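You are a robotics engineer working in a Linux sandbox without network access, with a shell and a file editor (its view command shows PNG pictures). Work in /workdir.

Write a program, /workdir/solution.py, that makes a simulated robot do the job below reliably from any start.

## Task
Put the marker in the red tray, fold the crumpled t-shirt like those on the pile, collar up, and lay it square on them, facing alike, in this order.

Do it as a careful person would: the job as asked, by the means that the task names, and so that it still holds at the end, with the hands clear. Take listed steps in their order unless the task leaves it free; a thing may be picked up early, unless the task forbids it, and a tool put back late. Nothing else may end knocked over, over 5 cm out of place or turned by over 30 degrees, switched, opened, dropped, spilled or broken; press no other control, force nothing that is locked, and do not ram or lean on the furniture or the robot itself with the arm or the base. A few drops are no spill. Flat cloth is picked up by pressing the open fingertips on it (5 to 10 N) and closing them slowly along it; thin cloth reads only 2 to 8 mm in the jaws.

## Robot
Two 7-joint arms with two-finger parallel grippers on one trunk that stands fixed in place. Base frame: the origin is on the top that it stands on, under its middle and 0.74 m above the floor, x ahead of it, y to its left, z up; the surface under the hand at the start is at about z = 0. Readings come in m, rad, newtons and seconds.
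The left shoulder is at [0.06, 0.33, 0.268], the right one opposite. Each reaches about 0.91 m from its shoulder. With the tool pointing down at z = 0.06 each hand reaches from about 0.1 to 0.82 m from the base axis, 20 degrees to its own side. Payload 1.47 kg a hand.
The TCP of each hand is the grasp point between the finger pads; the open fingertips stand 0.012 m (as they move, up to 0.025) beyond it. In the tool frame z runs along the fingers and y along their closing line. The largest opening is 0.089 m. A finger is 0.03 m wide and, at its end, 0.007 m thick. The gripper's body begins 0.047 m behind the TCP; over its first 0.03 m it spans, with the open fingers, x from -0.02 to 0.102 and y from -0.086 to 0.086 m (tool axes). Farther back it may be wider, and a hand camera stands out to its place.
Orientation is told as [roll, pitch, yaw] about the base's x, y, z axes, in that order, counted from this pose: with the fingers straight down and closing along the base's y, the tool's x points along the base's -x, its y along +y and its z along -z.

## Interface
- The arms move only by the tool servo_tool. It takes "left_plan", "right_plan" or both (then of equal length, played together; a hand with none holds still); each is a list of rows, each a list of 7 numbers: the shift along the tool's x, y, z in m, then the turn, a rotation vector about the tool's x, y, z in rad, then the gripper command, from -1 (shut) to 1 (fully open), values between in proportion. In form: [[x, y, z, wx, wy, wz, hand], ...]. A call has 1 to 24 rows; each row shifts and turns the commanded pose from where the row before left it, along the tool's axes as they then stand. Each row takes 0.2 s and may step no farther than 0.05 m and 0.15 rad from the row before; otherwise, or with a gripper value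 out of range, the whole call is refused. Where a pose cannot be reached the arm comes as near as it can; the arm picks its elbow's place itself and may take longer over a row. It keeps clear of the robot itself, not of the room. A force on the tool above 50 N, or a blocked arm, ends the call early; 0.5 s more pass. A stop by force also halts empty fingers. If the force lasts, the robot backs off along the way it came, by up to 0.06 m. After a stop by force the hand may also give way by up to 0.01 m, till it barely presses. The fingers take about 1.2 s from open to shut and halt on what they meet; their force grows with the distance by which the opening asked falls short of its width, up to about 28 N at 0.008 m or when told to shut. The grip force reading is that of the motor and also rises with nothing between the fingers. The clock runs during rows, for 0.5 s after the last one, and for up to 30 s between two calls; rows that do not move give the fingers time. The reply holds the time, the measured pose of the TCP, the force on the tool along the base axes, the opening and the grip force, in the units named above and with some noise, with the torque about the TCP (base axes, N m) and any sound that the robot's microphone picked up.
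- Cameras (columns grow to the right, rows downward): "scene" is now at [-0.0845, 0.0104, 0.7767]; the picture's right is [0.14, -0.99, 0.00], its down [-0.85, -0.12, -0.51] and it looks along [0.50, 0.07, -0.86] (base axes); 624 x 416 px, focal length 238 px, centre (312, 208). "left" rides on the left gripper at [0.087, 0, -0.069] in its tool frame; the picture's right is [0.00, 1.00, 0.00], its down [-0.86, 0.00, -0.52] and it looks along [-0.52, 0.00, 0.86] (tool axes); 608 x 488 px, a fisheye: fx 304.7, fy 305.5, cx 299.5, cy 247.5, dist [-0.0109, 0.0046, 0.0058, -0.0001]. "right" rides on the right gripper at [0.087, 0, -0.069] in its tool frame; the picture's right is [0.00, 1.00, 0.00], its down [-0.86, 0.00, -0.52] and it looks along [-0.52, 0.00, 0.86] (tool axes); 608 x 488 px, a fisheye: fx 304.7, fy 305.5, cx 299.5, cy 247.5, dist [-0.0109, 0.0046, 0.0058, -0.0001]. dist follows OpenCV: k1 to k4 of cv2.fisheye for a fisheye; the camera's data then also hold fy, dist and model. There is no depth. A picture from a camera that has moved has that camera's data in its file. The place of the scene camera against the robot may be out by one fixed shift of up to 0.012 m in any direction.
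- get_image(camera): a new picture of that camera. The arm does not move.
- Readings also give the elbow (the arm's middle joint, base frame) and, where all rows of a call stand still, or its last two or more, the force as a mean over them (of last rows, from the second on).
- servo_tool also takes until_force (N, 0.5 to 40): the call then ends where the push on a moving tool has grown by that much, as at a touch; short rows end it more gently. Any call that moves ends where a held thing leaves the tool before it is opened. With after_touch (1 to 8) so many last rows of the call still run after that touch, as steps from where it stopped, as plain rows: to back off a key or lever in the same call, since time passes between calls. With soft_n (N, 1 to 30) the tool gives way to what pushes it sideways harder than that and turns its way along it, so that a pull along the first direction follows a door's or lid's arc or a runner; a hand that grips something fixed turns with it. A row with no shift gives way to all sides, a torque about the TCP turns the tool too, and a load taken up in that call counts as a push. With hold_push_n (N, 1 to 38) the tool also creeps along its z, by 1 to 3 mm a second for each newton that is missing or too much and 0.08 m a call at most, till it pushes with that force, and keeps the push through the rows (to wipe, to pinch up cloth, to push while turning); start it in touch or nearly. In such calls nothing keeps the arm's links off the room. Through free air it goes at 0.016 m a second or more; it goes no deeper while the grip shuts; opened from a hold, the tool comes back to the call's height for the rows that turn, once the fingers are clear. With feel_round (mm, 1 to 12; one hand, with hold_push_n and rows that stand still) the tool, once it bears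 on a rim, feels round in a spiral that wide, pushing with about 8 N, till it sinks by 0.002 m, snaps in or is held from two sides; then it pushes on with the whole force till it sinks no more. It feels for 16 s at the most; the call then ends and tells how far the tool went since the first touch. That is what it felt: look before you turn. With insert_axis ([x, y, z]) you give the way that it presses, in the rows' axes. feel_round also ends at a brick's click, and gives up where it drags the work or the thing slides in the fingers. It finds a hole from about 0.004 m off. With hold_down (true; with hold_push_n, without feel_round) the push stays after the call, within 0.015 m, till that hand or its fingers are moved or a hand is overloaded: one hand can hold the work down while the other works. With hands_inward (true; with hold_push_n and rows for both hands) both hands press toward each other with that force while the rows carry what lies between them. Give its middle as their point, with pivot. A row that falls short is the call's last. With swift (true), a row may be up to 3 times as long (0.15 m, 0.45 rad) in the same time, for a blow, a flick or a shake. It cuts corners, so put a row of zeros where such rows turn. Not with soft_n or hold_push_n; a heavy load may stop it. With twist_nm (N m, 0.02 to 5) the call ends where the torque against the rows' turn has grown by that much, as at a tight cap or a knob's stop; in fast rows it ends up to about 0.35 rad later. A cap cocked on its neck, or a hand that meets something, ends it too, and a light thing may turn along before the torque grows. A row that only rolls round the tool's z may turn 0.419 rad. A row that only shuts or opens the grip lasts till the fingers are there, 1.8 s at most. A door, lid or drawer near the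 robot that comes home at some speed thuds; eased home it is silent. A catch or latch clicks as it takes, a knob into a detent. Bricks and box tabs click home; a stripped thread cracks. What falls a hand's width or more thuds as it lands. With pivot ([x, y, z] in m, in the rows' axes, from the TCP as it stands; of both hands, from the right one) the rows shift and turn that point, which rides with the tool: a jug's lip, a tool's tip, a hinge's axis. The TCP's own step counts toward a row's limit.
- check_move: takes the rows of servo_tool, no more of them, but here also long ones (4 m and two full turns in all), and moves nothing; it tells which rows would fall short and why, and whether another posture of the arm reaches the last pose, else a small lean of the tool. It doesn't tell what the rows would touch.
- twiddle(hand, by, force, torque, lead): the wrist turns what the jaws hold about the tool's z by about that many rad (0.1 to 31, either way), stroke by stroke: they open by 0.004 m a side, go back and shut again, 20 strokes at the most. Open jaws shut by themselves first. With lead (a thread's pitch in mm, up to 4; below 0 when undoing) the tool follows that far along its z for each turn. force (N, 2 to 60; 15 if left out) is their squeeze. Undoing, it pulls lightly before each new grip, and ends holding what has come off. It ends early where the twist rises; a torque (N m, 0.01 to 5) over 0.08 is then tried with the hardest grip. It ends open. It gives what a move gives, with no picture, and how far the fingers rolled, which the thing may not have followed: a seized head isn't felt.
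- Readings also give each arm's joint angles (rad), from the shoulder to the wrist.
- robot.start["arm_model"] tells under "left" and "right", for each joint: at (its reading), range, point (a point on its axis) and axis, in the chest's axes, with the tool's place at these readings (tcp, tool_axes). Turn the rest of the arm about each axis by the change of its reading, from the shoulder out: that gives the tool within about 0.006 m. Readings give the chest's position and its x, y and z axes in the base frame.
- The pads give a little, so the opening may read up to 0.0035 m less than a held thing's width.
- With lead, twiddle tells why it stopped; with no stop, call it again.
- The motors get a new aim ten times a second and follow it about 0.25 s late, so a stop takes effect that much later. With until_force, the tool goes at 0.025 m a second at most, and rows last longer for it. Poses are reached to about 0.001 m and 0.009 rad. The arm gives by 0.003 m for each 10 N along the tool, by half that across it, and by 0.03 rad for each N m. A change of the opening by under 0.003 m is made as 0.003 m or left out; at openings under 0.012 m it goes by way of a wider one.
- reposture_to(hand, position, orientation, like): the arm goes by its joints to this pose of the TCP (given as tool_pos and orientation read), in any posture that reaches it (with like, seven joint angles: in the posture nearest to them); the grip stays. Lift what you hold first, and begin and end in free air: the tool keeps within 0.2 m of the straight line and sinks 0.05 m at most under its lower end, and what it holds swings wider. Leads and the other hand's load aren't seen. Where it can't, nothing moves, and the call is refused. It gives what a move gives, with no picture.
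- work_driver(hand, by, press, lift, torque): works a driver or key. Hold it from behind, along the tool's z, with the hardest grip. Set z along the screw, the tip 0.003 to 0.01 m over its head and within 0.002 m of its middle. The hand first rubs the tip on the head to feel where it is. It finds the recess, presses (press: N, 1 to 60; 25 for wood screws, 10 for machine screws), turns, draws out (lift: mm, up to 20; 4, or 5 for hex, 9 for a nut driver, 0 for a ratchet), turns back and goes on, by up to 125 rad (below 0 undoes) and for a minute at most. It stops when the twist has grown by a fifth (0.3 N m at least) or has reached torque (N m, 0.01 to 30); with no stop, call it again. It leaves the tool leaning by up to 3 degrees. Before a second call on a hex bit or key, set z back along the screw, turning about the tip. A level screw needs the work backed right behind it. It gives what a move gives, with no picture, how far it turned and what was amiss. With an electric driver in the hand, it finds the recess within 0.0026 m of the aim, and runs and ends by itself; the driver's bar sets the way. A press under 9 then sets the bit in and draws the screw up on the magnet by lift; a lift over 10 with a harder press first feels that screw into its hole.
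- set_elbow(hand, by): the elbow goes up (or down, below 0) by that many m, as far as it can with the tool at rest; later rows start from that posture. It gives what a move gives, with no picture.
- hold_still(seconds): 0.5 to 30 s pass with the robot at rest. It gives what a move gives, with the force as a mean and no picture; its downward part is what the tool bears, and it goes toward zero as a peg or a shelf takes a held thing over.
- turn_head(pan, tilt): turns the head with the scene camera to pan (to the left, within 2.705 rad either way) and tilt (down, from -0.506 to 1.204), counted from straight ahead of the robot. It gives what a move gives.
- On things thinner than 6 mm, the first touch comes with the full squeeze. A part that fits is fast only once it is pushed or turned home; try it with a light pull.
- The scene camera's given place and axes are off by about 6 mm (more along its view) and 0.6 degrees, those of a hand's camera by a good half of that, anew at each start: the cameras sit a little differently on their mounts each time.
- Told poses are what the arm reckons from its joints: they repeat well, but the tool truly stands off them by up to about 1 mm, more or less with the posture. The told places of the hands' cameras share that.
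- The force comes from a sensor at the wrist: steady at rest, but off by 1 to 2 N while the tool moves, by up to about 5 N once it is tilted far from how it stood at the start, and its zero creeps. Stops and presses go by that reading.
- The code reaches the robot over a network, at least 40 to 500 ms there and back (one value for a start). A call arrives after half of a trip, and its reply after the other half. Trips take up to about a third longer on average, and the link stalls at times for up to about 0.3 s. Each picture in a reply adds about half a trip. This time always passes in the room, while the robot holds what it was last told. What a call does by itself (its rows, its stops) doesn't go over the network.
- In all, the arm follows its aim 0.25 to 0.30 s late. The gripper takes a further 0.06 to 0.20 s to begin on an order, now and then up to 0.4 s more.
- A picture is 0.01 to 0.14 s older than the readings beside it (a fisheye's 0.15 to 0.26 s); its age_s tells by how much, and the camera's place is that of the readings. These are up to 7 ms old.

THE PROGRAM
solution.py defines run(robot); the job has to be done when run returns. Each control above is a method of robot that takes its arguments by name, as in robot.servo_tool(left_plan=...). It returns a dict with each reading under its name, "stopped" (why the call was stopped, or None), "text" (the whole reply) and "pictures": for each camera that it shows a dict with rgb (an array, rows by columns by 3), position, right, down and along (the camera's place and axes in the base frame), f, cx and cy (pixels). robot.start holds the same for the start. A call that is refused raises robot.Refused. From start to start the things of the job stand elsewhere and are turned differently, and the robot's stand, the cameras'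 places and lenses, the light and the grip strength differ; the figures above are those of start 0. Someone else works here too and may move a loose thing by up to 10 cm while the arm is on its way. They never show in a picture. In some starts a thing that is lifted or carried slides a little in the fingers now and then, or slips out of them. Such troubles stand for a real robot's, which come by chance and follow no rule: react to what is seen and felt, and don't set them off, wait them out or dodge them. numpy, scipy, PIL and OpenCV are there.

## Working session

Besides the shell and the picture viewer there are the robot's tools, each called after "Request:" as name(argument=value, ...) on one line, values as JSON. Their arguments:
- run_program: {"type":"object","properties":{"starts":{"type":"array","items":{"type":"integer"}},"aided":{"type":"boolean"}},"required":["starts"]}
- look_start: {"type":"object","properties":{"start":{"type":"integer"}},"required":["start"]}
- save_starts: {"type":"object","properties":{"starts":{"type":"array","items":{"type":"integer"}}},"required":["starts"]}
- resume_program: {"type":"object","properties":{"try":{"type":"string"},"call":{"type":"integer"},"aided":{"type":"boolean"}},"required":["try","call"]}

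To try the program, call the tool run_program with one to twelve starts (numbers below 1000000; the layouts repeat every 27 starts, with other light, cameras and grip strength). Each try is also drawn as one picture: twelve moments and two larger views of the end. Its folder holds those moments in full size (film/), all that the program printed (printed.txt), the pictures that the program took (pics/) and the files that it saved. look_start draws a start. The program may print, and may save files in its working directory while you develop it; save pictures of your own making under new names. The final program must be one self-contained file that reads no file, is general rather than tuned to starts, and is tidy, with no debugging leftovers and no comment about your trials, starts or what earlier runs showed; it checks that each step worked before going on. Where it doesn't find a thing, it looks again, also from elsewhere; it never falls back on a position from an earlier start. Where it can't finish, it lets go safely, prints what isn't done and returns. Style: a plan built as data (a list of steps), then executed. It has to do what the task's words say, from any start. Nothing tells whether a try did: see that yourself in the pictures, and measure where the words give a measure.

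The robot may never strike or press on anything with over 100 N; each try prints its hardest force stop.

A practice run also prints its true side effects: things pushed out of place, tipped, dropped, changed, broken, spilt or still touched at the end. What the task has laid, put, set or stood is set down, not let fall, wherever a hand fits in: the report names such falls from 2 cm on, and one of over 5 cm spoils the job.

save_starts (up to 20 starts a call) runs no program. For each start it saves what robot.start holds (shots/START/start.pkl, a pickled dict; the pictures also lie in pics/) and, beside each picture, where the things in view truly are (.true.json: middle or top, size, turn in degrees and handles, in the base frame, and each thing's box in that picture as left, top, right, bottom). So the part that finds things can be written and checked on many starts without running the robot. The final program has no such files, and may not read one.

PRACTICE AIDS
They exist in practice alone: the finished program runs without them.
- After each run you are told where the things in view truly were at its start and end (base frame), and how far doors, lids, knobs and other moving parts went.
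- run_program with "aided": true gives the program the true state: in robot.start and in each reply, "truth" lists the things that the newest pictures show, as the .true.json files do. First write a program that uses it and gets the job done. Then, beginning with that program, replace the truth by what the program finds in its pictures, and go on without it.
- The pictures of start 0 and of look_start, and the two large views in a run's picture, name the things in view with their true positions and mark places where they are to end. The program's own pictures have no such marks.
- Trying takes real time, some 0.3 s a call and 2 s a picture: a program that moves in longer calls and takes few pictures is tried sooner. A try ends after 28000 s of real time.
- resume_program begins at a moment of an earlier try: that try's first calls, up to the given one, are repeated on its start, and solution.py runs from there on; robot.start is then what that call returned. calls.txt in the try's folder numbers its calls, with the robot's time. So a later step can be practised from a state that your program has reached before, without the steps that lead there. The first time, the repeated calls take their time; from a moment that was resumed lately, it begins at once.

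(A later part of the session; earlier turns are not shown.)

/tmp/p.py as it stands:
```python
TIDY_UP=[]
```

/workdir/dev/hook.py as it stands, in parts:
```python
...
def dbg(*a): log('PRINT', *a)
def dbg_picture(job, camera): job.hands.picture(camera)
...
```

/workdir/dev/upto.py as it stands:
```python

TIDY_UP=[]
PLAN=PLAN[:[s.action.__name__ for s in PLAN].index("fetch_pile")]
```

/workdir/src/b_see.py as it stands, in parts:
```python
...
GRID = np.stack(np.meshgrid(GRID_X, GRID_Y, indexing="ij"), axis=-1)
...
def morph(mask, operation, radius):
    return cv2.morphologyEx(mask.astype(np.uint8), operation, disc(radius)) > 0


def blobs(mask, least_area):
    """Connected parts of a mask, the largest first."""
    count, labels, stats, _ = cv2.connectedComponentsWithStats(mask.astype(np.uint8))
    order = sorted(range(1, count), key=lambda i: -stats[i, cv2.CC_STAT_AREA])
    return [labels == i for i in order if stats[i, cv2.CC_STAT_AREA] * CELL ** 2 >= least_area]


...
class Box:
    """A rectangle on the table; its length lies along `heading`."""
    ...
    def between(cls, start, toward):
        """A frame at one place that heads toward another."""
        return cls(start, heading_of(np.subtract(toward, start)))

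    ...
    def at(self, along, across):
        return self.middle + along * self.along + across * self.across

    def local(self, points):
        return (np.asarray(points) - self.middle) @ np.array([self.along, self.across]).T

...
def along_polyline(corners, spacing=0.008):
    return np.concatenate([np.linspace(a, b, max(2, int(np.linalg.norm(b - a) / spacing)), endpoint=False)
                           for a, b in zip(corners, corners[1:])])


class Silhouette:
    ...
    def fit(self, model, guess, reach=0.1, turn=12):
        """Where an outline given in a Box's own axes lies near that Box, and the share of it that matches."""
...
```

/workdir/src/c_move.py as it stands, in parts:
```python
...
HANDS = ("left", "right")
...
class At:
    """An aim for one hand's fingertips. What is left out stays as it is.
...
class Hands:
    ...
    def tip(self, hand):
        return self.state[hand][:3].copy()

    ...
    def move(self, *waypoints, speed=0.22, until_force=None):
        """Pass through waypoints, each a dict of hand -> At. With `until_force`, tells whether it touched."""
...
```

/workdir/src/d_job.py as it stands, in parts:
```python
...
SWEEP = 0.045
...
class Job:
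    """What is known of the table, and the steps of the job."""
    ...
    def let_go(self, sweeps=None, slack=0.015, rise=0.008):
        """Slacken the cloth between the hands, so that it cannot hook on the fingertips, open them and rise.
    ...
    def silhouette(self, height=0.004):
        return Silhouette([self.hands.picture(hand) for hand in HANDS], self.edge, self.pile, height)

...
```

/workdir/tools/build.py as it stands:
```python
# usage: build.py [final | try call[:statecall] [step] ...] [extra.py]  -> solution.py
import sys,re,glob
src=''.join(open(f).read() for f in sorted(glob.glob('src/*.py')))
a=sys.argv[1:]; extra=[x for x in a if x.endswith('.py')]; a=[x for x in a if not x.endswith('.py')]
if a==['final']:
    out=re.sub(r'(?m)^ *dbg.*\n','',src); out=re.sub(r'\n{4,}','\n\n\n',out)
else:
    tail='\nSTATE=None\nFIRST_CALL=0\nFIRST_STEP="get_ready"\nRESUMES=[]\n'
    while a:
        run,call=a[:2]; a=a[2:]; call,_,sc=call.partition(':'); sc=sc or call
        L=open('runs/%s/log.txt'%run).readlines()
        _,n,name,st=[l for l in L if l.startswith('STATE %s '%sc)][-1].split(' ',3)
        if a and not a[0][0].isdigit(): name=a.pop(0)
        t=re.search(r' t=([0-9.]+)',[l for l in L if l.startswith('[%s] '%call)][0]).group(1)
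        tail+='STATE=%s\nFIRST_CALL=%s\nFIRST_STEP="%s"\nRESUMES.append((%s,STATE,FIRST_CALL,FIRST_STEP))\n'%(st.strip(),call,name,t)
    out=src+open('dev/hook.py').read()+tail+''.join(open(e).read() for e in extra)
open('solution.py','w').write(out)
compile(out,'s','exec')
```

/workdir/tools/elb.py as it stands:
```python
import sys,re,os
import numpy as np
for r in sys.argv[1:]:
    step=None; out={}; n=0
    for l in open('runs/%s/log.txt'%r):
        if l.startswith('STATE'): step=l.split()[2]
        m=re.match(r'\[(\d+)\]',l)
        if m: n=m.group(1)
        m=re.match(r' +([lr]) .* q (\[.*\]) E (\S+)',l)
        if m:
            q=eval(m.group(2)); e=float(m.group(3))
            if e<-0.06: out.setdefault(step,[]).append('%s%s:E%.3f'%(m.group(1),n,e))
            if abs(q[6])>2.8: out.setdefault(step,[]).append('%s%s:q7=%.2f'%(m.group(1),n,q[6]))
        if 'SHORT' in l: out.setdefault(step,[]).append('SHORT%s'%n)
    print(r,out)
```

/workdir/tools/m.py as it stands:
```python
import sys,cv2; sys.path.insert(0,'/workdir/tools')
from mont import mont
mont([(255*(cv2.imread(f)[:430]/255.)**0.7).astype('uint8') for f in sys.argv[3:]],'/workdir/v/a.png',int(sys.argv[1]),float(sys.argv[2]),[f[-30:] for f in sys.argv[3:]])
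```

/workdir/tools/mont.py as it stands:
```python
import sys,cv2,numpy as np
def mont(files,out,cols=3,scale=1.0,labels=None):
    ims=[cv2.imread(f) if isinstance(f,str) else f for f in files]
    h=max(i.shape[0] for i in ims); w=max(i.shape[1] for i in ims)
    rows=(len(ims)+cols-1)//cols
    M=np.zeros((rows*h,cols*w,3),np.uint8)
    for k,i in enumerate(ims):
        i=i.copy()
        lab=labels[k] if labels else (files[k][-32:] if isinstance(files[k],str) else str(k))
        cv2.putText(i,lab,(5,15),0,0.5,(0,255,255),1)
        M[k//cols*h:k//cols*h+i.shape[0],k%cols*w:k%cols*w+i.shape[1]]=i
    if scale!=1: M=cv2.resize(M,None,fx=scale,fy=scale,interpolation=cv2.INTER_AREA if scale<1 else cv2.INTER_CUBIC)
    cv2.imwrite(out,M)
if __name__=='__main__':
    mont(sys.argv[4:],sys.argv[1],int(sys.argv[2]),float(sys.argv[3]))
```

```bash
cd /workdir && sed -n 300,480p src/d_job.py
```

```text
        hands.move(held((tips["left"] + tips["right"]) / 2 + (0.04, 0), 0.2, heading),
                   held((self.edge + 0.02, 0.12), 0.56, 80))
        self.check_hold("left", "right")
        dbg_picture(self, "scene")
        hands.move(held((self.edge + 0.03, 0.10), 0.42, 75), held((0.33, 0.11), 0.28, 70),
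                   held((self.edge - 0.31, 0.14), 0.30, 68))
        dbg_picture(self, "scene")
        hands.move({"left": At((0.28, 0.31), 0.05), "right": At(z=0.2)})
        hands.move({"left": At(grip=0.06)})
        hands.move({"left": At(z=0.16)}, {"left": At((self.edge - 0.09, 0.12), 0.25, 180, PINCH)})
        self.check_hold("right")

    def take_hem(self):
        hands = self.hands
        seen = Silhouette([hands.picture("left")], self.edge, self.pile)
        dbg_picture(self, "scene")
        tip, heading = corner_grip(blobs(seen.cloth, 0.01)[0], unit(-22), 0.0)
        corner, match = seen.fit(along_polyline(HEM_CORNER, 0.005), Box(tip, heading + 45), 0.025, 24)
        dbg("hem corner", tip, heading, corner.middle, corner.heading, match)
        if match < 0.8:
            raise Trouble("no corner of the hem lies flat")
        self.pinch({"left": (corner.at(-0.02, 0.022), corner.heading + 180, corner.heading + 135)}, 0.025)

    def tension(self):
        """How hard the cloth between the hands pulls."""
        line = unit(heading_of(self.hands.tip("left") - self.hands.tip("right")))
        forces = self.hands.reading["right_contact_force"], self.hands.reading["left_contact_force"]
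        return np.subtract(*forces)[:2] @ line / 2

    def spread(self):
        """Hang the shirt out beyond the table's edge and draw it back over the edge, which smooths it."""
        hands = self.hands
        span = 0.56
        right = max(self.collar_place(), self.tray.y_range()[1] + 0.03) + 0.105
        out = self.edge + 0.12

        def curtain(x, z, aside=0.0, slack=0.0):
            return {"left": At((x, right - aside + span - slack), z, 270), "right": At((x, right - aside), z, 270)}

        hands.move({"left": At(hands.tip("left")[:2] + (0.03, 0.08), 0.2), "right": At((0.32, right - 0.10), 0.30)},
                   curtain(0.52, 0.53, 0.10, 0.01))
        self.check_hold("left", "right")
        hands.move(curtain(out + 0.03, 0.53, 0.06), curtain(out, 0.40, 0.015))
        dbg("tension", self.tension())
        span += np.clip((1.3 - self.tension()) / STRETCH, -0.025, 0.015)
        for hand in HANDS:
            hands.raise_elbow(hand)
        dbg_picture(self, "scene")
        left = right + span
        hands.move({"left": At((self.edge + 0.06, left), 0.075), "right": At((self.edge + 0.06, right), 0.055)},
                   {"left": At((0.38, left), 0.075), "right": At((0.30, right + 0.005), 0.055)})
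        (left_x, left_z), (right_x, right_z) = ([np.interp(self.edge, TABLE_DEPTHS, values)
                                                 for values in CURTAIN_ENDS[hand]] for hand in HANDS)
        hands.move({"left": At((left_x, left), left_z), "right": At((right_x, right + 0.003), right_z)})
        hands.move({"left": At((max(left_x, 0.205), left - 0.004), 0.135), "right": At((0.14, right + 0.007), 0.165)})
        self.check_hold("left", "right")
        self.shirt = Box.between((0.255, right - 0.105), (np.interp(self.edge, TABLE_DEPTHS, HEM_PLACES), left))

    def flap_path(self, side, stations, grips, folds, arc):
        """Waypoints that carry a side's flap over its fold line; `arc` holds shares of the way and of the height."""
        waypoints = []
        for share, lift in arc:
            waypoint = {}
            for hand in HANDS:
                end = 2 * folds[hand] - grips[hand] + FOLD_ALLOWANCE
                place = self.shirt.at(stations[hand], side * (grips[hand] + share * (end - grips[hand])))
                height = FOLD_FLOORS[hand] * min(1, 0.5 + share) + lift * (grips[hand] - folds[hand])
                waypoint[hand] = At(place, height)
            waypoints.append(waypoint)
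        return waypoints

    def fold_near_side(self):
        hands = self.hands
        seen = Silhouette([hands.picture("right")], self.edge, self.pile)
        collar, match = seen.fit(along_polyline(FAR_HALF[:6]), self.shirt, 0.06, 4)
        self.shirt = Box.between(collar.middle, self.shirt.at(SHIRT_LENGTH, 0))
        dbg("near side", self.shirt.middle, self.shirt.heading, match)
        if match < 0.6:
            raise Trouble("the shirt's shoulder does not lie flat")
        stations = {hand: self.shirt.local(hands.tip(hand)[:2])[0] for hand in HANDS}
        grips = {hand: CURTAIN_GRIPS[hand][1] for hand in HANDS}
        folds = {hand: STRIP_WIDTHS[hand] / 2 for hand in HANDS}
        arc = ((0.65, 0.65), (0.93, 0.5), (1.05, 0.27), (1.0, 0.0))
        hands.move(*self.flap_path(1, stations, grips, folds, arc), speed=0.12)
        self.check_hold("left", "right")
        dbg_picture(self, "right")
        self.let_go({"left": -SWEEP * self.shirt.across})

    # ---- the far side

    def room(self, frame, station):
        """How far out from a frame's axis, on its far side, the fingers still stand on the table."""
        return (self.edge - 0.03 - frame.at(station, 0)[0]) / -frame.across[0]

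    def look_at_far_side(self):
        seen = self.silhouette()
        collar, match = seen.fit(along_polyline(NECKLINE), self.shirt, 0.04, 6)
        shirt = Box.between(collar.middle, (self.seam_frame(seen) or self.shirt).at(SHIRT_LENGTH, 0))
        stations = np.arange(0.06, 0.62, 0.015)
        near = straight_line(stations, seen.border(shirt, stations, 1))
        dbg("far side", shirt.middle, shirt.heading, match, near and near([0.1, 0.65]))
        if match < 0.7 or near is None:
            raise Trouble("the shirt does not lie flat")
        self.shirt = shirt
        self.folds = {hand: min(STRIP_WIDTHS[hand] - near(FAR_GRIPS[hand][0]), WIDEST_FOLDS[hand]) for hand in HANDS}
        self.far_parts = {hand: shirt for hand in HANDS}

    def seam_frame(self, seen):
        """Where the shirt would lie, going by the hem end of its far seam alone; None if that is not seen."""
        ends = seen.border(self.shirt, np.arange(0.55, 0.65, 0.01), -1)
        if np.isfinite(ends).sum() < 4:
            return None
        dbg("seam", np.round(ends, 3))
        return Box(self.shirt.at(0, HALF_HEM - np.nanmedian(ends)), self.shirt.heading)

    def haul_in(self):
        """Where the far side hangs over the edge, a pleat along its fold line brings it on to the table."""
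        hands, shirt = self.hands, self.shirt
        short = {hand: grip - self.room(shirt, station) for hand, (station, grip) in FAR_GRIPS.items()}
        dbg("short", short)
        if max(short.values()) < 0.03:
            return
        self.pinch({hand: (shirt.at(station, -min(grip, self.room(shirt, station) + 0.008)), shirt.heading + 90,
                           shirt.heading + 90) for hand, (station, grip) in HAUL_GRIPS.items()}, 0.02)
        spots = {hand: hands.tip(hand)[:2] for hand in HANDS}
        hauls = {hand: max(2 * (-shirt.local(spots[hand])[1] - self.folds[hand]) - 0.015, 0.05) for hand in HANDS}
        hands.move(*[{hand: At(spots[hand] + share * hauls[hand] * shirt.across,
                               FOLD_FLOORS[hand] / 2 + lift * hauls[hand]) for hand in HANDS}
                     for share, lift in ((0.2, 0.3), (0.6, 0.4), (1.0, 0.1))], speed=0.10)
        self.check_hold("left", "right")
        self.let_go()
        seen = self.silhouette(0.006)
        self.far_parts = {hand: Box(shirt.at(0, hauls[hand] + 0.01), shirt.heading) for hand in HANDS}
        self.far_parts["left"] = self.seam_frame(seen) or self.far_parts["left"]
        dbg("hauled", hauls, spots)

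    def fold_far_side(self):
        hands, parts = self.hands, self.far_parts
        spots = {}
        for hand, (station, grip) in FAR_GRIPS.items():
            part = parts[hand]
            along_edge = [part.at(at, -min(grip, self.room(part, at))) for at in station - np.arange(0, 0.16, 0.01)]
            spots[hand] = self.off_step(along_edge), part.heading + CAMERA_OUTWARD[hand], part.heading + 90
        self.pinch(spots, 0.045)
        held = {hand: parts[hand].local(hands.tip(hand)[:2]) for hand in HANDS}
        stations, grips = {hand: held[hand][0] for hand in HANDS}, {hand: -held[hand][1] for hand in HANDS}
        arc = ((0.12, 0.36), (0.4, 0.64), (0.7, 0.48), (1.0, 0.0))
        hands.move(*self.flap_path(-1, stations, grips, self.folds, arc), speed=0.14)
        self.check_hold("left", "right")
        self.let_go({"left": SWEEP * self.shirt.across})

    # ---- in half

    def lift_shoulders(self):
        """Pinch the shoulders right on the side folds, where the fingers catch the flap and the body alike."""
        hands = self.hands
        seen = self.silhouette(0.008)
        stations = np.arange(0.06, 0.62, 0.015)
        near = straight_line(stations, seen.border(self.shirt, stations, 1))
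        far = straight_line(stations, seen.border(self.shirt, stations, -1))
        if near is None or far is None:
            raise Trouble("the folded sides are not seen")
        axis = (near - far) / 2
        strip = Box(self.shirt.at(0, axis(0)), self.shirt.heading + math.degrees(math.atan(axis(1) - axis(0))))
        spots = {}
        for hand, side in (("left", -1), ("right", 1)):
            fold = np.median(seen.border(strip, [0.06, 0.07, 0.08], side))
            start = Box(strip.at(0.15, side * (fold - SHOULDER_GRIP[0])), strip.heading + 90)
            spots[hand] = start.at(0, seen.border(start, [0], 1)[0] - SHOULDER_GRIP[1])
        dbg("strip", strip.middle, strip.heading, (near + far)([0.06, 0.65]), spots)
        if not np.isfinite(list(spots.values())).all():
            raise Trouble("the shoulders are not seen")
        self.pinch({hand: (spots[hand], strip.heading + 90, strip.heading) for hand in HANDS}, 0.035)
        middle = self.note_span(strip.heading)
        aloft = np.array([min(0.38, self.edge - 0.135), max(-0.15, self.tray.y_range()[1] + 0.03)])
        heading = heading_of(strip.at(SHIRT_LENGTH, 0) * (1, 0) + (0.0, 0.25) - aloft)
        hands.move(self.shoulders(middle + (0.015, 0.025), 0.07, strip.heading),
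                   self.shoulders((0.4 * middle[0] + 0.6 * aloft[0], aloft[1]), 0.22, (strip.heading + heading) / 2),
                   self.shoulders(aloft, 0.39, heading), speed=0.18)
        self.check_hold("left", "right")
```

```bash
cd /workdir && cat src/b_see.py; cat tools/hf.sh tools/rep.sh tools/tips.py; ls runs | tail -20
```

```text
# ---------------------------------------------------------------- seeing

CELL = 0.002
GRID_X = np.arange(-0.10, 0.76, CELL)
GRID_Y = np.arange(-0.50, 0.92, CELL)
GRID = np.stack(np.meshgrid(GRID_X, GRID_Y, indexing="ij"), axis=-1)
MAST = (GRID[..., 0] < 0.07) & (np.abs(GRID[..., 1]) < 0.25)


def project(picture, points):
    """Pixel (column, row) of points in the base frame."""
    d = points - picture["position"]
    x, y, z = d @ picture["right"], d @ picture["down"], d @ picture["along"]
    if picture.get("model") == "fisheye":
        r = np.hypot(x, y) + 1e-9
        t = np.arctan2(r, z)
        scale = t * np.polyval([*picture["dist"][::-1], 1.0], t * t) / r
    else:
        scale = 1.0 / np.maximum(z, 1e-6)
    return (picture["cx"] + picture["f"] * scale * x,
            picture["cy"] + picture.get("fy", picture["f"]) * scale * y)


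def disc(radius):
    n = 2 * int(round(radius / CELL)) + 1
    return cv2.getStructuringElement(cv2.MORPH_ELLIPSE, (n, n))


def morph(mask, operation, radius):
    return cv2.morphologyEx(mask.astype(np.uint8), operation, disc(radius)) > 0


def blobs(mask, least_area):
    """Connected parts of a mask, the largest first."""
    count, labels, stats, _ = cv2.connectedComponentsWithStats(mask.astype(np.uint8))
    order = sorted(range(1, count), key=lambda i: -stats[i, cv2.CC_STAT_AREA])
    return [labels == i for i in order if stats[i, cv2.CC_STAT_AREA] * CELL ** 2 >= least_area]


def sample(image, points):
    """Values of a map of the table at (x, y) points."""
    cells = (np.asarray(points) - GRID[0, 0]) / CELL
    return ndimage.map_coordinates(image, np.moveaxis(cells, -1, 0), output=float, order=1, mode="nearest")


def outline(mask):
    """The outer boundary of a mask's largest part, as (x, y) points."""
    found = cv2.findContours(mask.astype(np.uint8), cv2.RETR_EXTERNAL, cv2.CHAIN_APPROX_NONE)[0]
    return max(found, key=cv2.contourArea)[:, 0, ::-1] * CELL + GRID[0, 0]


def long_axis(points):
    """Middle, heading, length and width of an elongated patch of points."""
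    middle = points.mean(axis=0)
    spread, axes = np.linalg.eigh(np.cov((points - middle).T))
    return middle, heading_of(axes[:, 1]), *np.sqrt(12 * spread[::-1])


class Box:
    """A rectangle on the table; its length lies along `heading`."""

    def __init__(self, middle, heading, length=0.0, width=0.0):
        self.middle, self.heading = np.array(middle, float), heading
        self.length, self.width = length, width
        self.along, self.across = unit(heading), unit(heading + 90)

    @classmethod
    def between(cls, start, toward):
        """A frame at one place that heads toward another."""
        return cls(start, heading_of(np.subtract(toward, start)))

    @classmethod
    def around(cls, points, near=0.0):
        """The smallest box round the points, with its length within 45 degrees of `near`."""
        angle = cv2.minAreaRect((points * 1000).astype(np.float32))[2]
        frame = cls((0, 0), nearest_turn(angle, near, 90))
        local = frame.local(points)
        low, high = local.min(axis=0), local.max(axis=0)
        return cls(frame.at(*(low + high) / 2), frame.heading, *(high - low))

    def at(self, along, across):
        return self.middle + along * self.along + across * self.across

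    def local(self, points):
        return (np.asarray(points) - self.middle) @ np.array([self.along, self.across]).T

    def moved(self, shift):
        return Box(self.middle + shift, self.heading, self.length, self.width)

    def y_range(self):
        half = (abs(self.along[1]) * self.length + abs(self.across[1]) * self.width) / 2
        return self.middle[1] - half, self.middle[1] + half

    def covers(self, points, margin=0.0):
        return np.all(np.abs(self.local(points)) <= np.array([self.length, self.width]) / 2 + margin, axis=-1)


class View:
    """A picture redrawn as a map of the level plane at `height`, with the table's colour taken out."""

    def __init__(self, picture, height=0.0):
        self.picture, self.height = picture, height
        rgb = np.asarray(picture["rgb"], np.float32)
        column, row = project(picture, np.dstack([GRID, np.full(GRID.shape[:2], height)]))
        self.seen = (column > 1) & (column < rgb.shape[1] - 2) & (row > 1) & (row < rgb.shape[0] - 2)
        if picture.get("model") == "fisheye":
            self.seen &= (np.hypot(column - picture["cx"], row - picture["cy"]) < 325) & (row < 420)
        flat = cv2.remap(rgb, column.astype(np.float32), row.astype(np.float32), cv2.INTER_LINEAR)
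        self.rgb = cv2.GaussianBlur(flat, (0, 0), 0.6) / self.white(rgb) + 1e-3
        red, green, blue = np.moveaxis(self.rgb, -1, 0)
        self.grey = self.rgb.mean(axis=-1)
        fingers = (self.grey < 0.3) & (blue < 1.2 * red) & (red < 1.4 * green) & (row > 240)
        self.seen &= ~morph(morph(fingers, cv2.MORPH_OPEN, 0.004), cv2.MORPH_DILATE, 0.006)
        self.blue = self.seen & (blue > 1.33 * red) & (blue > 1.15 * green) & (blue > 0.08)
        self.red = self.seen & (red > 1.7 * green) & (red > 1.7 * blue) & (green < 1.25 * blue) & (red > 0.2)
        warm = self.seen & (red > 1.35 * blue) & (green > 1.15 * blue) & (red > 0.3)
        self.yellow = warm & (green > 0.74 * red) & (green > 1.6 * blue)
        self.orange = warm & (green < 0.78 * red) & ~self.red

    @staticmethod
    def white(rgb):
        """The colour of the bright, nearly grey things in a picture: the table and the arms."""
        pixels = rgb[::4, ::4].reshape(-1, 3)
        pixels = pixels[(pixels.min(axis=1) > 0.72 * pixels.max(axis=1)) & (pixels.min(axis=1) > 40)]
        if len(pixels) < 100:
            return np.full(3, 180.0, np.float32)
        light = pixels.sum(axis=1)
        return np.median(pixels[light >= np.percentile(light, 60)], axis=0)

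    def cloth(self, edge):
        """Where cloth lies this side of the table's far edge, print included."""
        mask = morph(self.blue & (GRID[..., 0] < edge) & ~MAST, cv2.MORPH_OPEN, CELL)
        printed = morph(mask, cv2.MORPH_CLOSE, 0.02) & morph(self.orange, cv2.MORPH_DILATE, 0.07)
        return ndimage.binary_fill_holes(mask | printed)


def find_table_edge(view):
    """The x of the table's far edge: the farthest straight step from a bright top down to the floor."""
    neutral = view.rgb.min(axis=-1)
    step = np.zeros_like(neutral)
    step[3:-3] = neutral[:-6] - neutral[6:]
    bright = np.roll(neutral, 3, axis=0) > 0.6
    usable = morph(view.seen, cv2.MORPH_ERODE, 0.01) & (np.abs(GRID[..., 1] - 0.2) < 0.5)
    votes = (np.clip(step, 0, 0.3) * (bright & usable)).sum(axis=1) * (GRID_X > 0.3)
    votes = ndimage.uniform_filter1d(votes, 3)
    if votes.max() * CELL < 0.03:
        return None
    peak = np.flatnonzero(votes > 0.6 * votes.max())[-1]
    near = slice(peak - 8, peak + 4)
    return float(np.average(GRID_X[near], weights=votes[near] ** 2))


MARKER_LENGTH, MARKER_RADIUS, MARKER_CAP = 0.13, 0.01, 0.038


def find_marker(picture):
    """The marker as a Box: its yellow cap, and the way in which a barrel leads off from that."""
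    view = View(picture, MARKER_RADIUS)
    for cap in blobs(morph(view.yellow, cv2.MORPH_OPEN, CELL), 2.5e-4):
        middle, axis, length, width = long_axis(GRID[cap])
        if not (length < 0.06 and 0.012 < width < 0.035):
            continue
        light = np.minimum(view.rgb[..., 2], 1.3)
        best = None
        for heading in np.concatenate([axis + np.arange(-30, 31), axis + np.arange(150, 211)]):
            frame = Box(middle, heading)
            along, across = np.meshgrid(np.arange(0.026, 0.104, 0.003), np.arange(-0.015, 0.0151, 0.0015))
            strip = sample(light, frame.at(along[..., None], across[..., None]))
            slope = np.median(np.diff(strip, axis=0), axis=1)
            barrel = np.percentile(strip[7:14], 20)
            score = np.abs(slope).sum() * min(barrel, 0.7) ** 2
            if best is None or score > best[0]:
                best = score, frame
        frame = best[1]
        return Box(frame.at((MARKER_LENGTH - MARKER_CAP) / 2, 0), frame.heading, MARKER_LENGTH, 2 * MARKER_RADIUS)
    return None


def cloth_round(picture, marker):
    """Whether there is cloth where the fingers would stand beside the marker."""
    view = View(picture)
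    return view.blue[Box(marker.middle, marker.heading, 0.04, 0.07).covers(GRID)].mean() > 0.05


TRAY_RIM = 0.025


def find_tray(picture):
    view = View(picture, 0.8 * TRAY_RIM)
    for part in blobs(morph(view.red, cv2.MORPH_CLOSE, 0.006), 0.008):
        if (morph(part, cv2.MORPH_DILATE, 0.004) & ~view.seen).any():
            continue
        points = cv2.convexHull(GRID[part].astype(np.float32))[:, 0]
        return Box.around(points, long_axis(GRID[part])[1])
    return None


def find_prints(view):
    """Each chest print as a Box at its orange bar, heading from the collar toward the hem."""
    prints = []
    letters = view.seen & (view.rgb.min(axis=-1) > 0.45) & ~view.orange
    letters &= morph(view.blue, cv2.MORPH_CLOSE, 0.014)
    for bar in blobs(morph(view.orange & morph(view.blue, cv2.MORPH_CLOSE, 0.02), cv2.MORPH_CLOSE, 0.004), 4e-4):
        middle, axis, length, width = long_axis(GRID[bar])
        if length < 0.07 or width > 0.03:
            continue
        sides = [Box(middle + 0.03 * unit(axis + turn), axis + turn, 0.04, length) for turn in (90, -90)]
        collar_side = max(sides, key=lambda side: (letters & side.covers(GRID)).sum())
        prints.append(Box(middle, nearest_turn(collar_side.heading + 180, 0), width, length))
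    return prints


PILE_HEIGHT = 0.04


def find_pile(picture, edge, height=PILE_HEIGHT, apart_from=None):
    """The pile as a Box heading from its collar toward its fold."""
    view = View(picture, height - 0.008)
    cloth = view.cloth(edge)
    if apart_from is not None:
        cloth &= ~apart_from.covers(GRID, 0.002)
    for core in blobs(morph(cloth, cv2.MORPH_OPEN, 0.05), 0.07):
        marks = [mark for mark in find_prints(View(picture, height)) if sample(core, [mark.middle])[0] > 0.5]
        if not marks:
            continue
        rough = Box.around(GRID[core], marks[0].heading)
        if core.sum() * CELL ** 2 < 0.85 * rough.length * rough.width:
            continue
        local = rough.local(GRID[cloth & rough.covers(GRID, 0.035)])
        ends = np.percentile(local[np.abs(local[:, 1]) < rough.width / 2 - 0.02, 0], [0.1, 99.7])
        middle = rough.at(ends.mean(), 0)
        pile = Box(middle, rough.heading, ends[1] - ends[0], rough.width)
        if not (pile.covers(GRID, 0.005) & ~view.seen).any():
            return pile
    return None


def find_heap(picture, edge, pile):
    """The crumpled shirt: its mask and the print on it."""
    view = View(picture, 0.012)
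    parts = blobs(view.cloth(edge) & ~pile.covers(GRID, 0.02), 0.02)
    marks = [mark for mark in find_prints(view) if parts and sample(parts[0], [mark.middle])[0] > 0.5]
    return (parts[0], marks[0]) if marks else None


def sleeve_grip(heap, mark, from_tip):
    """On the heap, the sleeve leads off sideways from the print. Gives a spot just inside its upper edge,
    the heading from there toward the hem, and the heading from the print toward the sleeve."""
    border = outline(heap)
    sideways = mark.local(border)[:, 1]
    out = mark.across * np.sign(sideways.max() + sideways.min())
    tip = border[np.argmax(border @ (out - 0.5 * mark.along))]
    ring = border[np.abs(np.linalg.norm(border - tip, axis=1) - from_tip) < CELL]
    on_edge = ring[np.argmin(ring @ mark.along)]
    heading = heading_of(tip - on_edge)
    inward = max((1, -1), key=lambda turn: unit(heading + 90 * turn) @ mark.along)
    return on_edge + 0.022 * unit(heading + 90 * inward), heading + 68 * inward, heading_of(out)


def corner_grip(cloth, toward, inset=0.028):
    """A spot just inside the corner of a mask that lies farthest along `toward`, and the way it points."""
    points = GRID[cloth]
    reach = points @ toward
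    tip = points[reach > reach.max() - 0.006].mean(axis=0)
    heading = heading_of(tip - points[np.linalg.norm(points - tip, axis=1) < 0.06].mean(axis=0))
    return tip - inset * unit(heading), heading


# Half of a flat t-shirt's outline, from the neck to the hem: (down from the collar, out from the middle).
CUT = np.array([(0.022, 0.0), (0.016, 0.045), (0.0, 0.077), (0.012, 0.090), (0.048, 0.215), (0.138, 0.383),
                (0.282, 0.320), (0.265, 0.252), (0.675, 0.242)])
SHIRT_LENGTH, HALF_HEM = CUT[-1]
FAR_HALF = CUT * [1, -1]
NECKLINE = np.vstack([CUT[3:0:-1], FAR_HALF[:5]])


def along_polyline(corners, spacing=0.008):
    return np.concatenate([np.linspace(a, b, max(2, int(np.linalg.norm(b - a) / spacing)), endpoint=False)
                           for a, b in zip(corners, corners[1:])])


class Silhouette:
    """The cloth seen in several pictures, and those parts of its border that lie against the bare table."""

    def __init__(self, pictures, edge, pile, height=0.004):
        views = [View(picture, height) for picture in pictures]
        nearness = [view.seen / np.linalg.norm(GRID - view.picture["position"][:2], axis=-1).clip(0.01)
                    for view in views]
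        best = np.argmax(nearness, axis=0)
        self.cloth = np.choose(best, [view.cloth(edge) for view in views])
        self.known = np.any([view.seen for view in views], axis=0) & (GRID[..., 0] < edge - 0.004) & ~MAST
        if pile is not None:
            self.known &= ~pile.covers(GRID, 0.025)
        self.cloth &= self.known
        bare = self.known & ~self.cloth
        self.depth = CELL * (ndimage.distance_transform_edt(~bare) - ndimage.distance_transform_edt(~self.cloth))

    def fit(self, model, guess, reach=0.1, turn=12):
        """Where an outline given in a Box's own axes lies near that Box, and the share of it that matches."""
        def placed(pose):
            return Box(pose[:2], pose[2]).at(model[:, :1], model[:, 1:])

        def misses(pose):
            points = placed(pose)
            return sample(self.depth, points) * sample(self.known, points)

        worth = self.known * (np.exp(-(self.depth / 0.008) ** 2) - 0.35)
        shifts = np.mgrid[-reach:reach:0.007, -reach:reach:0.007].reshape(2, -1).T
        best = -np.inf
        for heading in guess.heading + np.arange(-turn, turn + 1, 2.0):
            scores = sample(worth, placed([*guess.middle, heading]) + shifts[:, None]).sum(axis=1)
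            if scores.max() > best:
                best, pose = scores.max(), np.array([*guess.middle + shifts[scores.argmax()], heading])
        play = np.array([0.01, 0.01, 2.5])
        pose = optimize.least_squares(misses, pose, loss="soft_l1", f_scale=0.003, x_scale=play,
                                      bounds=(pose - play, pose + play)).x
        visible = sample(self.known, placed(pose)) > 0.9
        match = np.mean(np.abs(misses(pose))[visible] < 0.012) if visible.sum() >= 20 else 0.0
        return Box(pose[:2], pose[2]), match

    def border(self, frame, stations, side):
        """How far from the frame's axis the cloth ends on one side, at each station; NaN where it is not seen."""
        steps = np.arange(0, 0.45, CELL / 2)
        found = []
        for station in stations:
            ray = frame.at(station, side * steps[:, None])
            well_clear = (sample(self.depth, ray) < -0.01) & (sample(self.known, ray) > 0.99)
            on_cloth = np.flatnonzero(((sample(self.cloth, ray) > 0.5) & (np.cumsum(well_clear) == 0))[:-5])
            ends_in_view = len(on_cloth) and sample(self.known, ray[[on_cloth[-1] + 4]])[0] > 0.99
            found.append(steps[on_cloth[-1] + 1] if ends_in_view else np.nan)
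        return np.array(found)


def straight_line(stations, values):
    """A line through values that may have gaps and strays, as a function; None with too few of them."""
    good = np.isfinite(values)
    if good.sum() < 6:
        return None
    stations, values = stations[good], values[good]
    first, second = np.triu_indices(len(values), 3)
    slope = np.median((values[second] - values[first]) / (stations[second] - stations[first]))
    return np.poly1d([slope, np.median(values - slope * stations)])
#!/bin/bash
# half-fold report of the newest run (or $1)
R=${1:-$(ls runs | tail -1)}; date
awk '/^STATE [0-9]+ lift_shoulders/{p=1} /^STATE [0-9]+ fetch/{p=0} p' runs/$R/log.txt | grep -E "^ +[lr] |PRINT (strip|hem|pack|miss|ease|Could)" | sed -E 's/ q .*//; s/\] \[[^]]*\] F/] F/; s/ +/ /g' | cut -c1-120
python3 - $R <<'P'
import sys,glob,re; sys.path.insert(0,'tools')
from vis import *
R='runs/'+sys.argv[1]; t=open(R+'/log.txt').read()
def after(step,cam):
    n=int(re.findall(r'STATE (\d+) '+step,t)[0]); return sorted(x for x in glob.glob(R+'/c*_%s.png'%cam) if int(re.search(r'c(\d+)_',x).group(1))>n)[0]
def br(i): return np.clip(255*(i/255.)**0.7,0,255).astype(np.uint8)
ims=[br(cv2.imread(after('fold_in_half',c))[:430]) for c in('left','right')]+[br(ortho(load(after('measure_packet',c)),0.018,res=0.00085,box=[0.17,0.535,-0.17,0.346]))[:430,:608] for c in('left','right')]
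ims=[cv2.copyMakeBorder(i,0,430-i.shape[0],0,608-i.shape[1],cv2.BORDER_CONSTANT) for i in ims]
mont(ims,'v/a.png',2,1)
P
#!/bin/bash
for R in "$@"; do echo "== $R"; grep -E "PRINT (pack|laid|Could|missed|hem \[|strip|far side|Not|Done)" runs/$R/log.txt | sed -E "s/np.float64//g; s/([0-9]\.[0-9]{4})[0-9]+/\1/g; s/\{.*//" | cut -c7-170
awk '/^STATE/{s=$3} /^ +[lr] /{match($0,/ w [0-9.]+/); w=substr($0,RSTART+3,RLENGTH-3); if(w<0.013 && w!=last[$1]){ if(s!=ps){printf "\n%s:",s; ps=s}; printf " %s%.1f",$1,w*1000}; last[$1]=w} END{print ""}' runs/$R/log.txt | tr '\n' ';'; echo; python3 tools/elb.py $R; done
python3 tools/fin.py "$@"
import sys,re,numpy as np
t=open('runs/%s/log.txt'%sys.argv[1]).read()
h=re.search(r'PRINT hem \[ *([-\d.]+) +([-\d.]+) *\] ([\d.]+)',t); m=np.array([float(h.group(1)),float(h.group(2))]); a=np.radians(float(h.group(3)))
A=np.array([[np.cos(a),np.sin(a)],[-np.sin(a),np.cos(a)]]); last=None
for n,x in re.findall(r'\[(\d+)\] pic[^\n]*\n +TRUTH ([^\n]*)',t):
    c=np.array(eval(x)['own_corners'])[2:]; o=np.c_[(c[:,:2]-m)@A.T,c[:,2]].round(3).tolist()
    if o!=last: print(n,'far',o[0],'near',o[1])
    last=o
023_start105
023_start106
023_start107
023_start108
023_start109
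023_start110
023_start111
024_start34
024_start47
025_start31
025_start42
026_start42
027_start223
027_start224
028_start224
029_start224
030_start224
031_start247
031_start250
032_start224
```

```bash
cd /workdir && ls runs/031_start250 | head -60 | tr '\n' ' '; grep STATE runs/031_start250/log.txt | cut -c1-40 | tr '\n' ';'; python3 tools/fin.py 031_start250 030_start224 028_start224 027_start224; cat tools/fin.py
```

```text
c003_left.json c003_left.png c004_right.json c004_right.png c006_left.json c006_left.png c008_left.json c008_left.png c009_left.json c009_left.png c015_right.json c015_right.png c020_left.json c020_left.png c022_left.json c022_left.png c024_right.json c024_right.png c031_right.json c031_right.png c033_right.json c033_right.png c034_left.json c034_left.png c040_scene.json c040_scene.png c042_scene.json c042_scene.png c046_left.json c046_left.png c047_scene.json c047_scene.png c055_scene.json c055_scene.png c059_right.json c059_right.png c061_right.json c061_right.png c065_left.json c065_left.png c066_right.json c066_right.png c075_left.json c075_left.png c076_right.json c076_right.png c082_scene.json c082_scene.png c083_left.json c083_left.png c084_right.json c084_right.png c086_scene.json c086_scene.png c090_left.json c090_left.png c091_right.json c091_right.png c093_left.json c093_left.png STATE 0 get_ready ({'edge': None, 'tray';STATE 2 survey ({'edge': None, 'tray': N;STATE 4 pick_marker ({'edge': 0.62302593;STATE 13 put_marker ({'edge': 0.62302593;STATE 18 check_marker ({'edge': 0.623025;STATE 20 clear_tray ({'edge': 0.62302593;STATE 31 take_heap ({'edge': 0.623025932;STATE 38 shake_out ({'edge': 0.623025932;STATE 45 take_hem ({'edge': 0.6230259328;STATE 50 spread ({'edge': 0.623025932858;STATE 58 fold_near_side ({'edge': 0.6230;STATE 64 look_at_far_side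 ({'edge': 0.62;STATE 66 haul_in ({'edge': 0.62302593285;STATE 66 fold_far_side ({'edge': 0.62302;STATE 74 lift_shoulders ({'edge': 0.6230;STATE 81 fold_in_half ({'edge': 0.623025;STATE 89 measure_packet ({'edge': 0.6230;STATE 91 fetch_pile ({'edge': 0.62302593;STATE 100 take_packet ({'edge': 0.623025;STATE 108 lift_packet ({'edge': 0.623025;STATE 110 lay_packet ({'edge': 0.6230259;STATE 116 check_stack ({'edge': 0.623025;STATE 118 return_tray ({'edge': 0.623025;STATE 127 return_pile ({'edge': 0.623025;# final views of runs: fin.py run...
import sys,glob,re; sys.path.insert(0,'tools')
from vis import *
def br(i): return np.clip(255*(i/255.)**0.7,0,255).astype(np.uint8)
ims=[];lab=[]
for r in sys.argv[1:]:
    R='runs/'+r; t=open(R+'/log.txt').read()
    def after(step,cam,k=0):
        n=re.findall(r'STATE (\d+) '+step,t)
        fs=sorted(x for x in glob.glob(R+'/c*_%s.png'%cam) if n and int(re.search(r'c(\d+)_',x).group(1))>int(n[0]))
        return fs[k] if fs else None
    for step,cam,z,box,k in (('lift_shoulders','right',0.006,[0.06,0.54,-0.2,0.4],0),('measure_packet','right',0.018,[0.12,0.6,-0.18,0.3],0),('check_stack','left',0.06,None,0)):
        f=after(step,cam,k)
        if f and box is None:
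            p=load(f); c=re.findall(r'PRINT pile \[ *([\d.]+) +([\d.]+)',t[:t.index(f[-14:-4].lstrip('/'))])[-1]; c=[float(v) for v in c]; box=[c[0]-0.24,c[0]+0.24,c[1]-0.22,c[1]+0.22]
        im=br(ortho(load(f),z,res=0.0011,box=box)) if f else np.zeros((436,400,3),np.uint8)
        ims.append(im[:436])
    ims[-3:]=[np.hstack([cv2.copyMakeBorder(i,0,436-i.shape[0],0,4,cv2.BORDER_CONSTANT) for i in ims[-3:]])]; lab.append(r)
w=max(i.shape[1] for i in ims); ims=[cv2.copyMakeBorder(i,0,0,0,w-i.shape[1],cv2.BORDER_CONSTANT) for i in ims]
mont(ims,'v/m1.png',1,1,labels=lab)
```

View /workdir/v/m1.png

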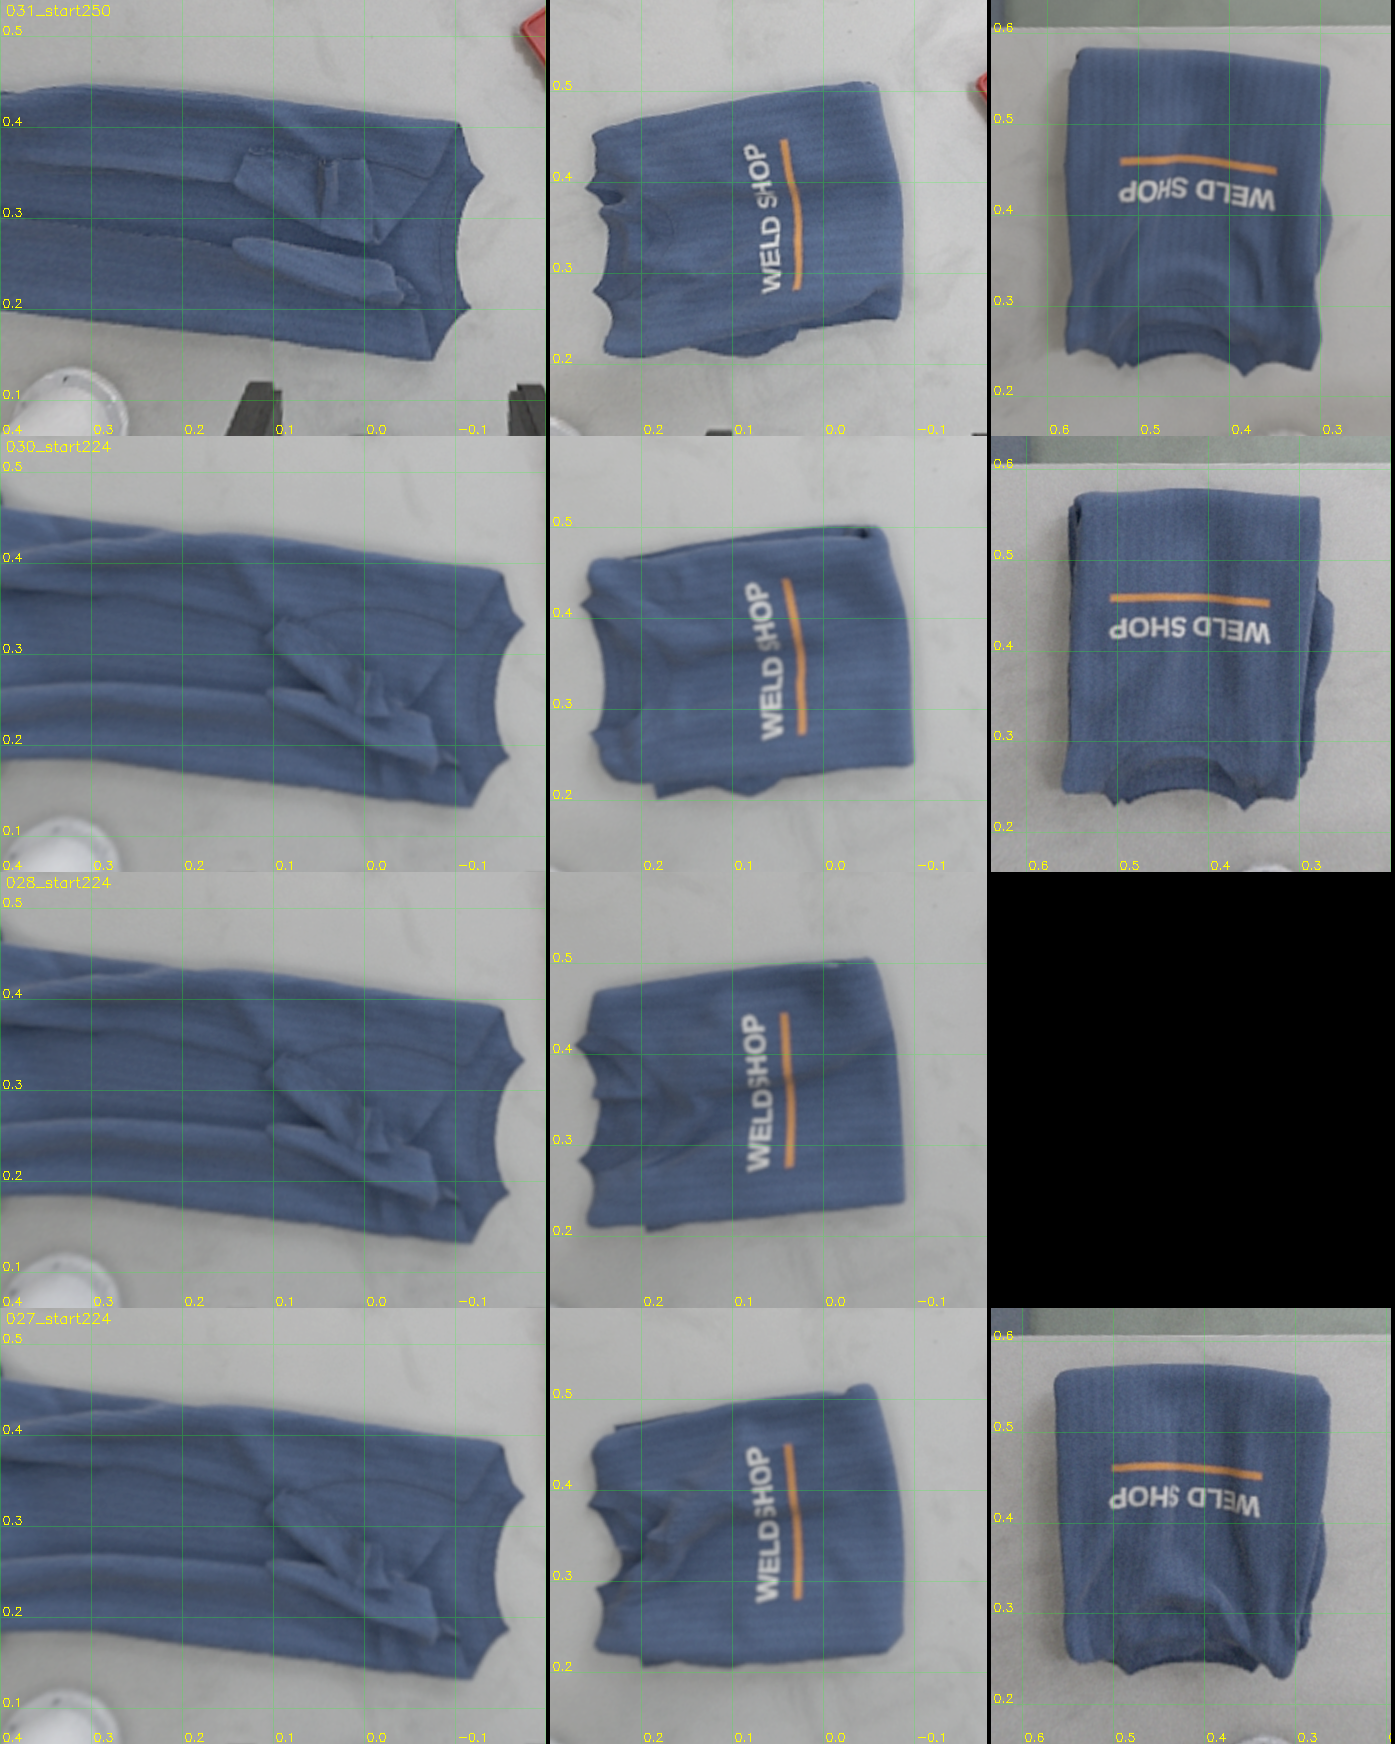

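```bash
cd /workdir && nproc; ls runs/032_start224 runs/030_start224 | grep png | tr '\n' ' '; python3 tools/tips.py 032_start224; python3 tools/tips.py 030_start224; python3 tools/m.py 2 1 runs/031_start250/c082_scene.png runs/031_start250/c083_left.png runs/031_start250/c084_right.png runs/031_start250/c086_scene.png
```

```text
2
c066_left.png c067_right.png c073_scene.png c074_left.png c075_right.png c077_scene.png c081_left.png c082_right.png c084_left.png c089_left.png c095_left.png c096_left.png c097_right.png c105_scene.png c107_scene.png c113_left.png film.png c066_left.png c067_right.png c073_left.png c074_right.png c076_left.png c078_left.png c080_left.png c082_left.png c084_left.png c086_left.png c091_left.png c092_right.png film.png 66 far [-0.215, 0.103, 0.018] near [-0.23, 0.176, 0.005]
73 far [-0.313, -0.091, 0.212] near [-0.345, 0.102, 0.294]
74 far [-0.312, -0.092, 0.212] near [-0.345, 0.102, 0.294]
76 far [-0.283, -0.064, 0.123] near [-0.316, 0.046, 0.178]
78 far [-0.174, -0.088, 0.07] near [-0.233, 0.044, 0.137]
80 far [-0.121, -0.076, 0.026] near [-0.173, 0.046, 0.096]
82 far [-0.113, -0.08, 0.018] near [-0.119, 0.038, 0.046]
84 far [-0.109, -0.081, 0.015] near [-0.108, 0.042, 0.037]
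86 far [-0.107, -0.085, 0.015] near [-0.099, 0.05, 0.035]
91 far [-0.108, -0.084, 0.015] near [-0.103, 0.048, 0.036]
```

View /workdir/v/a.png

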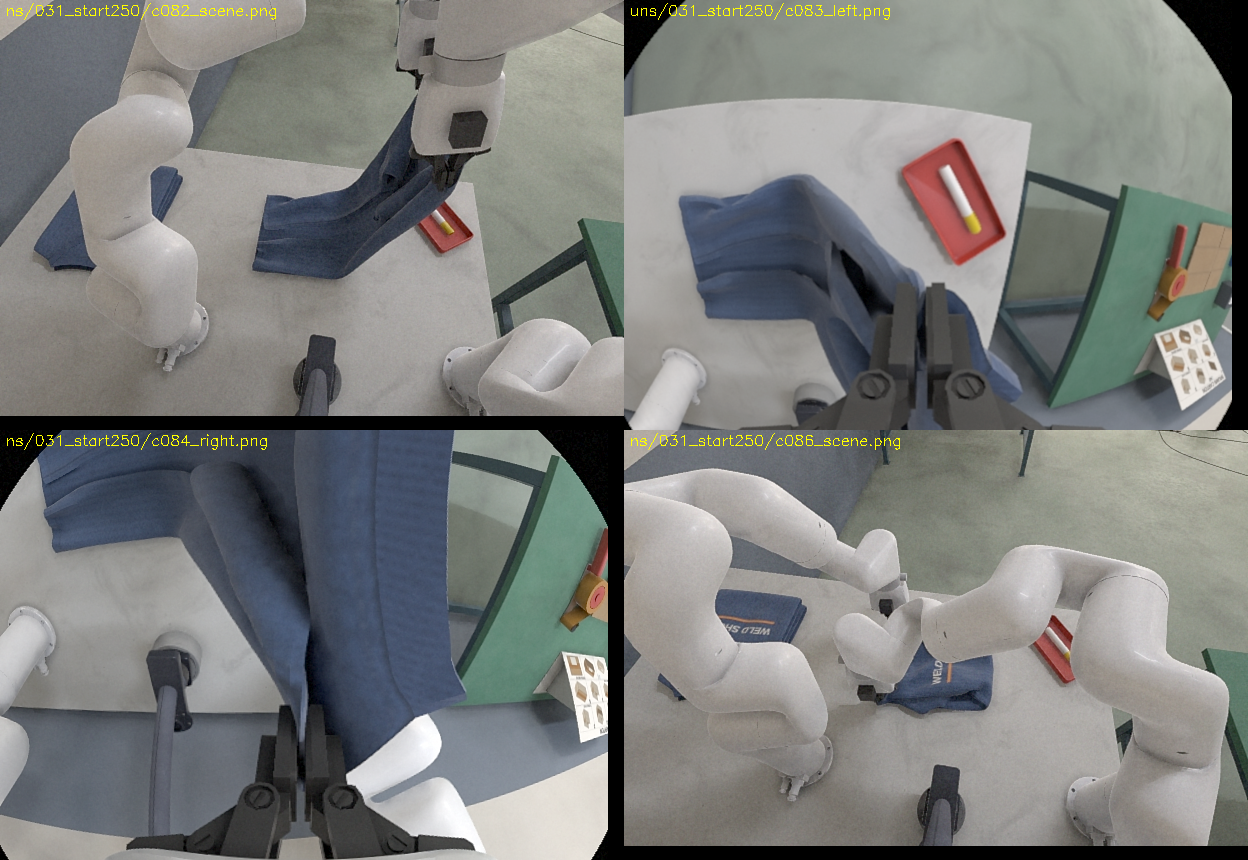

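```bash
cd /workdir && cat > dev/g2.py <<'E'
def shoulders(self, place, z, heading, narrow=0.0):
    frame = Box(place, heading + self.skew); aims = {}
    for hand, side in (("left", -1), ("right", 1)):
        aims[hand] = At(frame.at(0, side * (self.span - narrow) / 2), z, heading + 90)
    return aims
Job.shoulders = shoulders
def fold_in_half(self):
    hands = self.hands
    seen = self.silhouette(0.008)
    held = (hands.tip("left")[:2] + hands.tip("right")[:2]) / 2
    lying = blobs(morph(seen.cloth & (GRID[..., 1] > held[1] + 0.16), cv2.MORPH_OPEN, 0.02), 0.02)
    rough = Box.between(held, GRID[lying[0]].mean(axis=0))
    guess = Box(rough.at(np.percentile(rough.local(GRID[lying[0]])[:, 0], 97), 0), rough.heading)
    hem, match = seen.fit(along_polyline(np.array([(-0.22, 0.135), (0, 0.13), (0, -0.13), (-0.22, -0.135)])), guess, 0.05, 20)
    dbg("hem", hem.middle, hem.heading, match)
    for back, z, narrow, aside in HALF_PATH:
        hands.move(self.shoulders(hem.at(back, aside), z, hem.heading, narrow), speed=0.16)
        dbg_picture(self, "left")
    self.let_go({hand: SWEEP * hem.along for hand in HANDS}, slack=0.0, rise=-0.004)
    self.hem = hem
PLAN=[s._replace(action=globals().get(s.action.__name__,s.action),retry_from=None) for s in PLAN]
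E
echo 'HALF_PATH=((-0.33,0.31,0,0),(-0.20,0.195,0,0),(-0.10,0.11,0,0),(-0.035,0.06,0,0),(-0.008,0.026,0,0))' > /tmp/p.py
python3 tools/build.py 027_start224 65 dev/g2.py dev/upto.py /tmp/p.py
```

```text
(no output)
```

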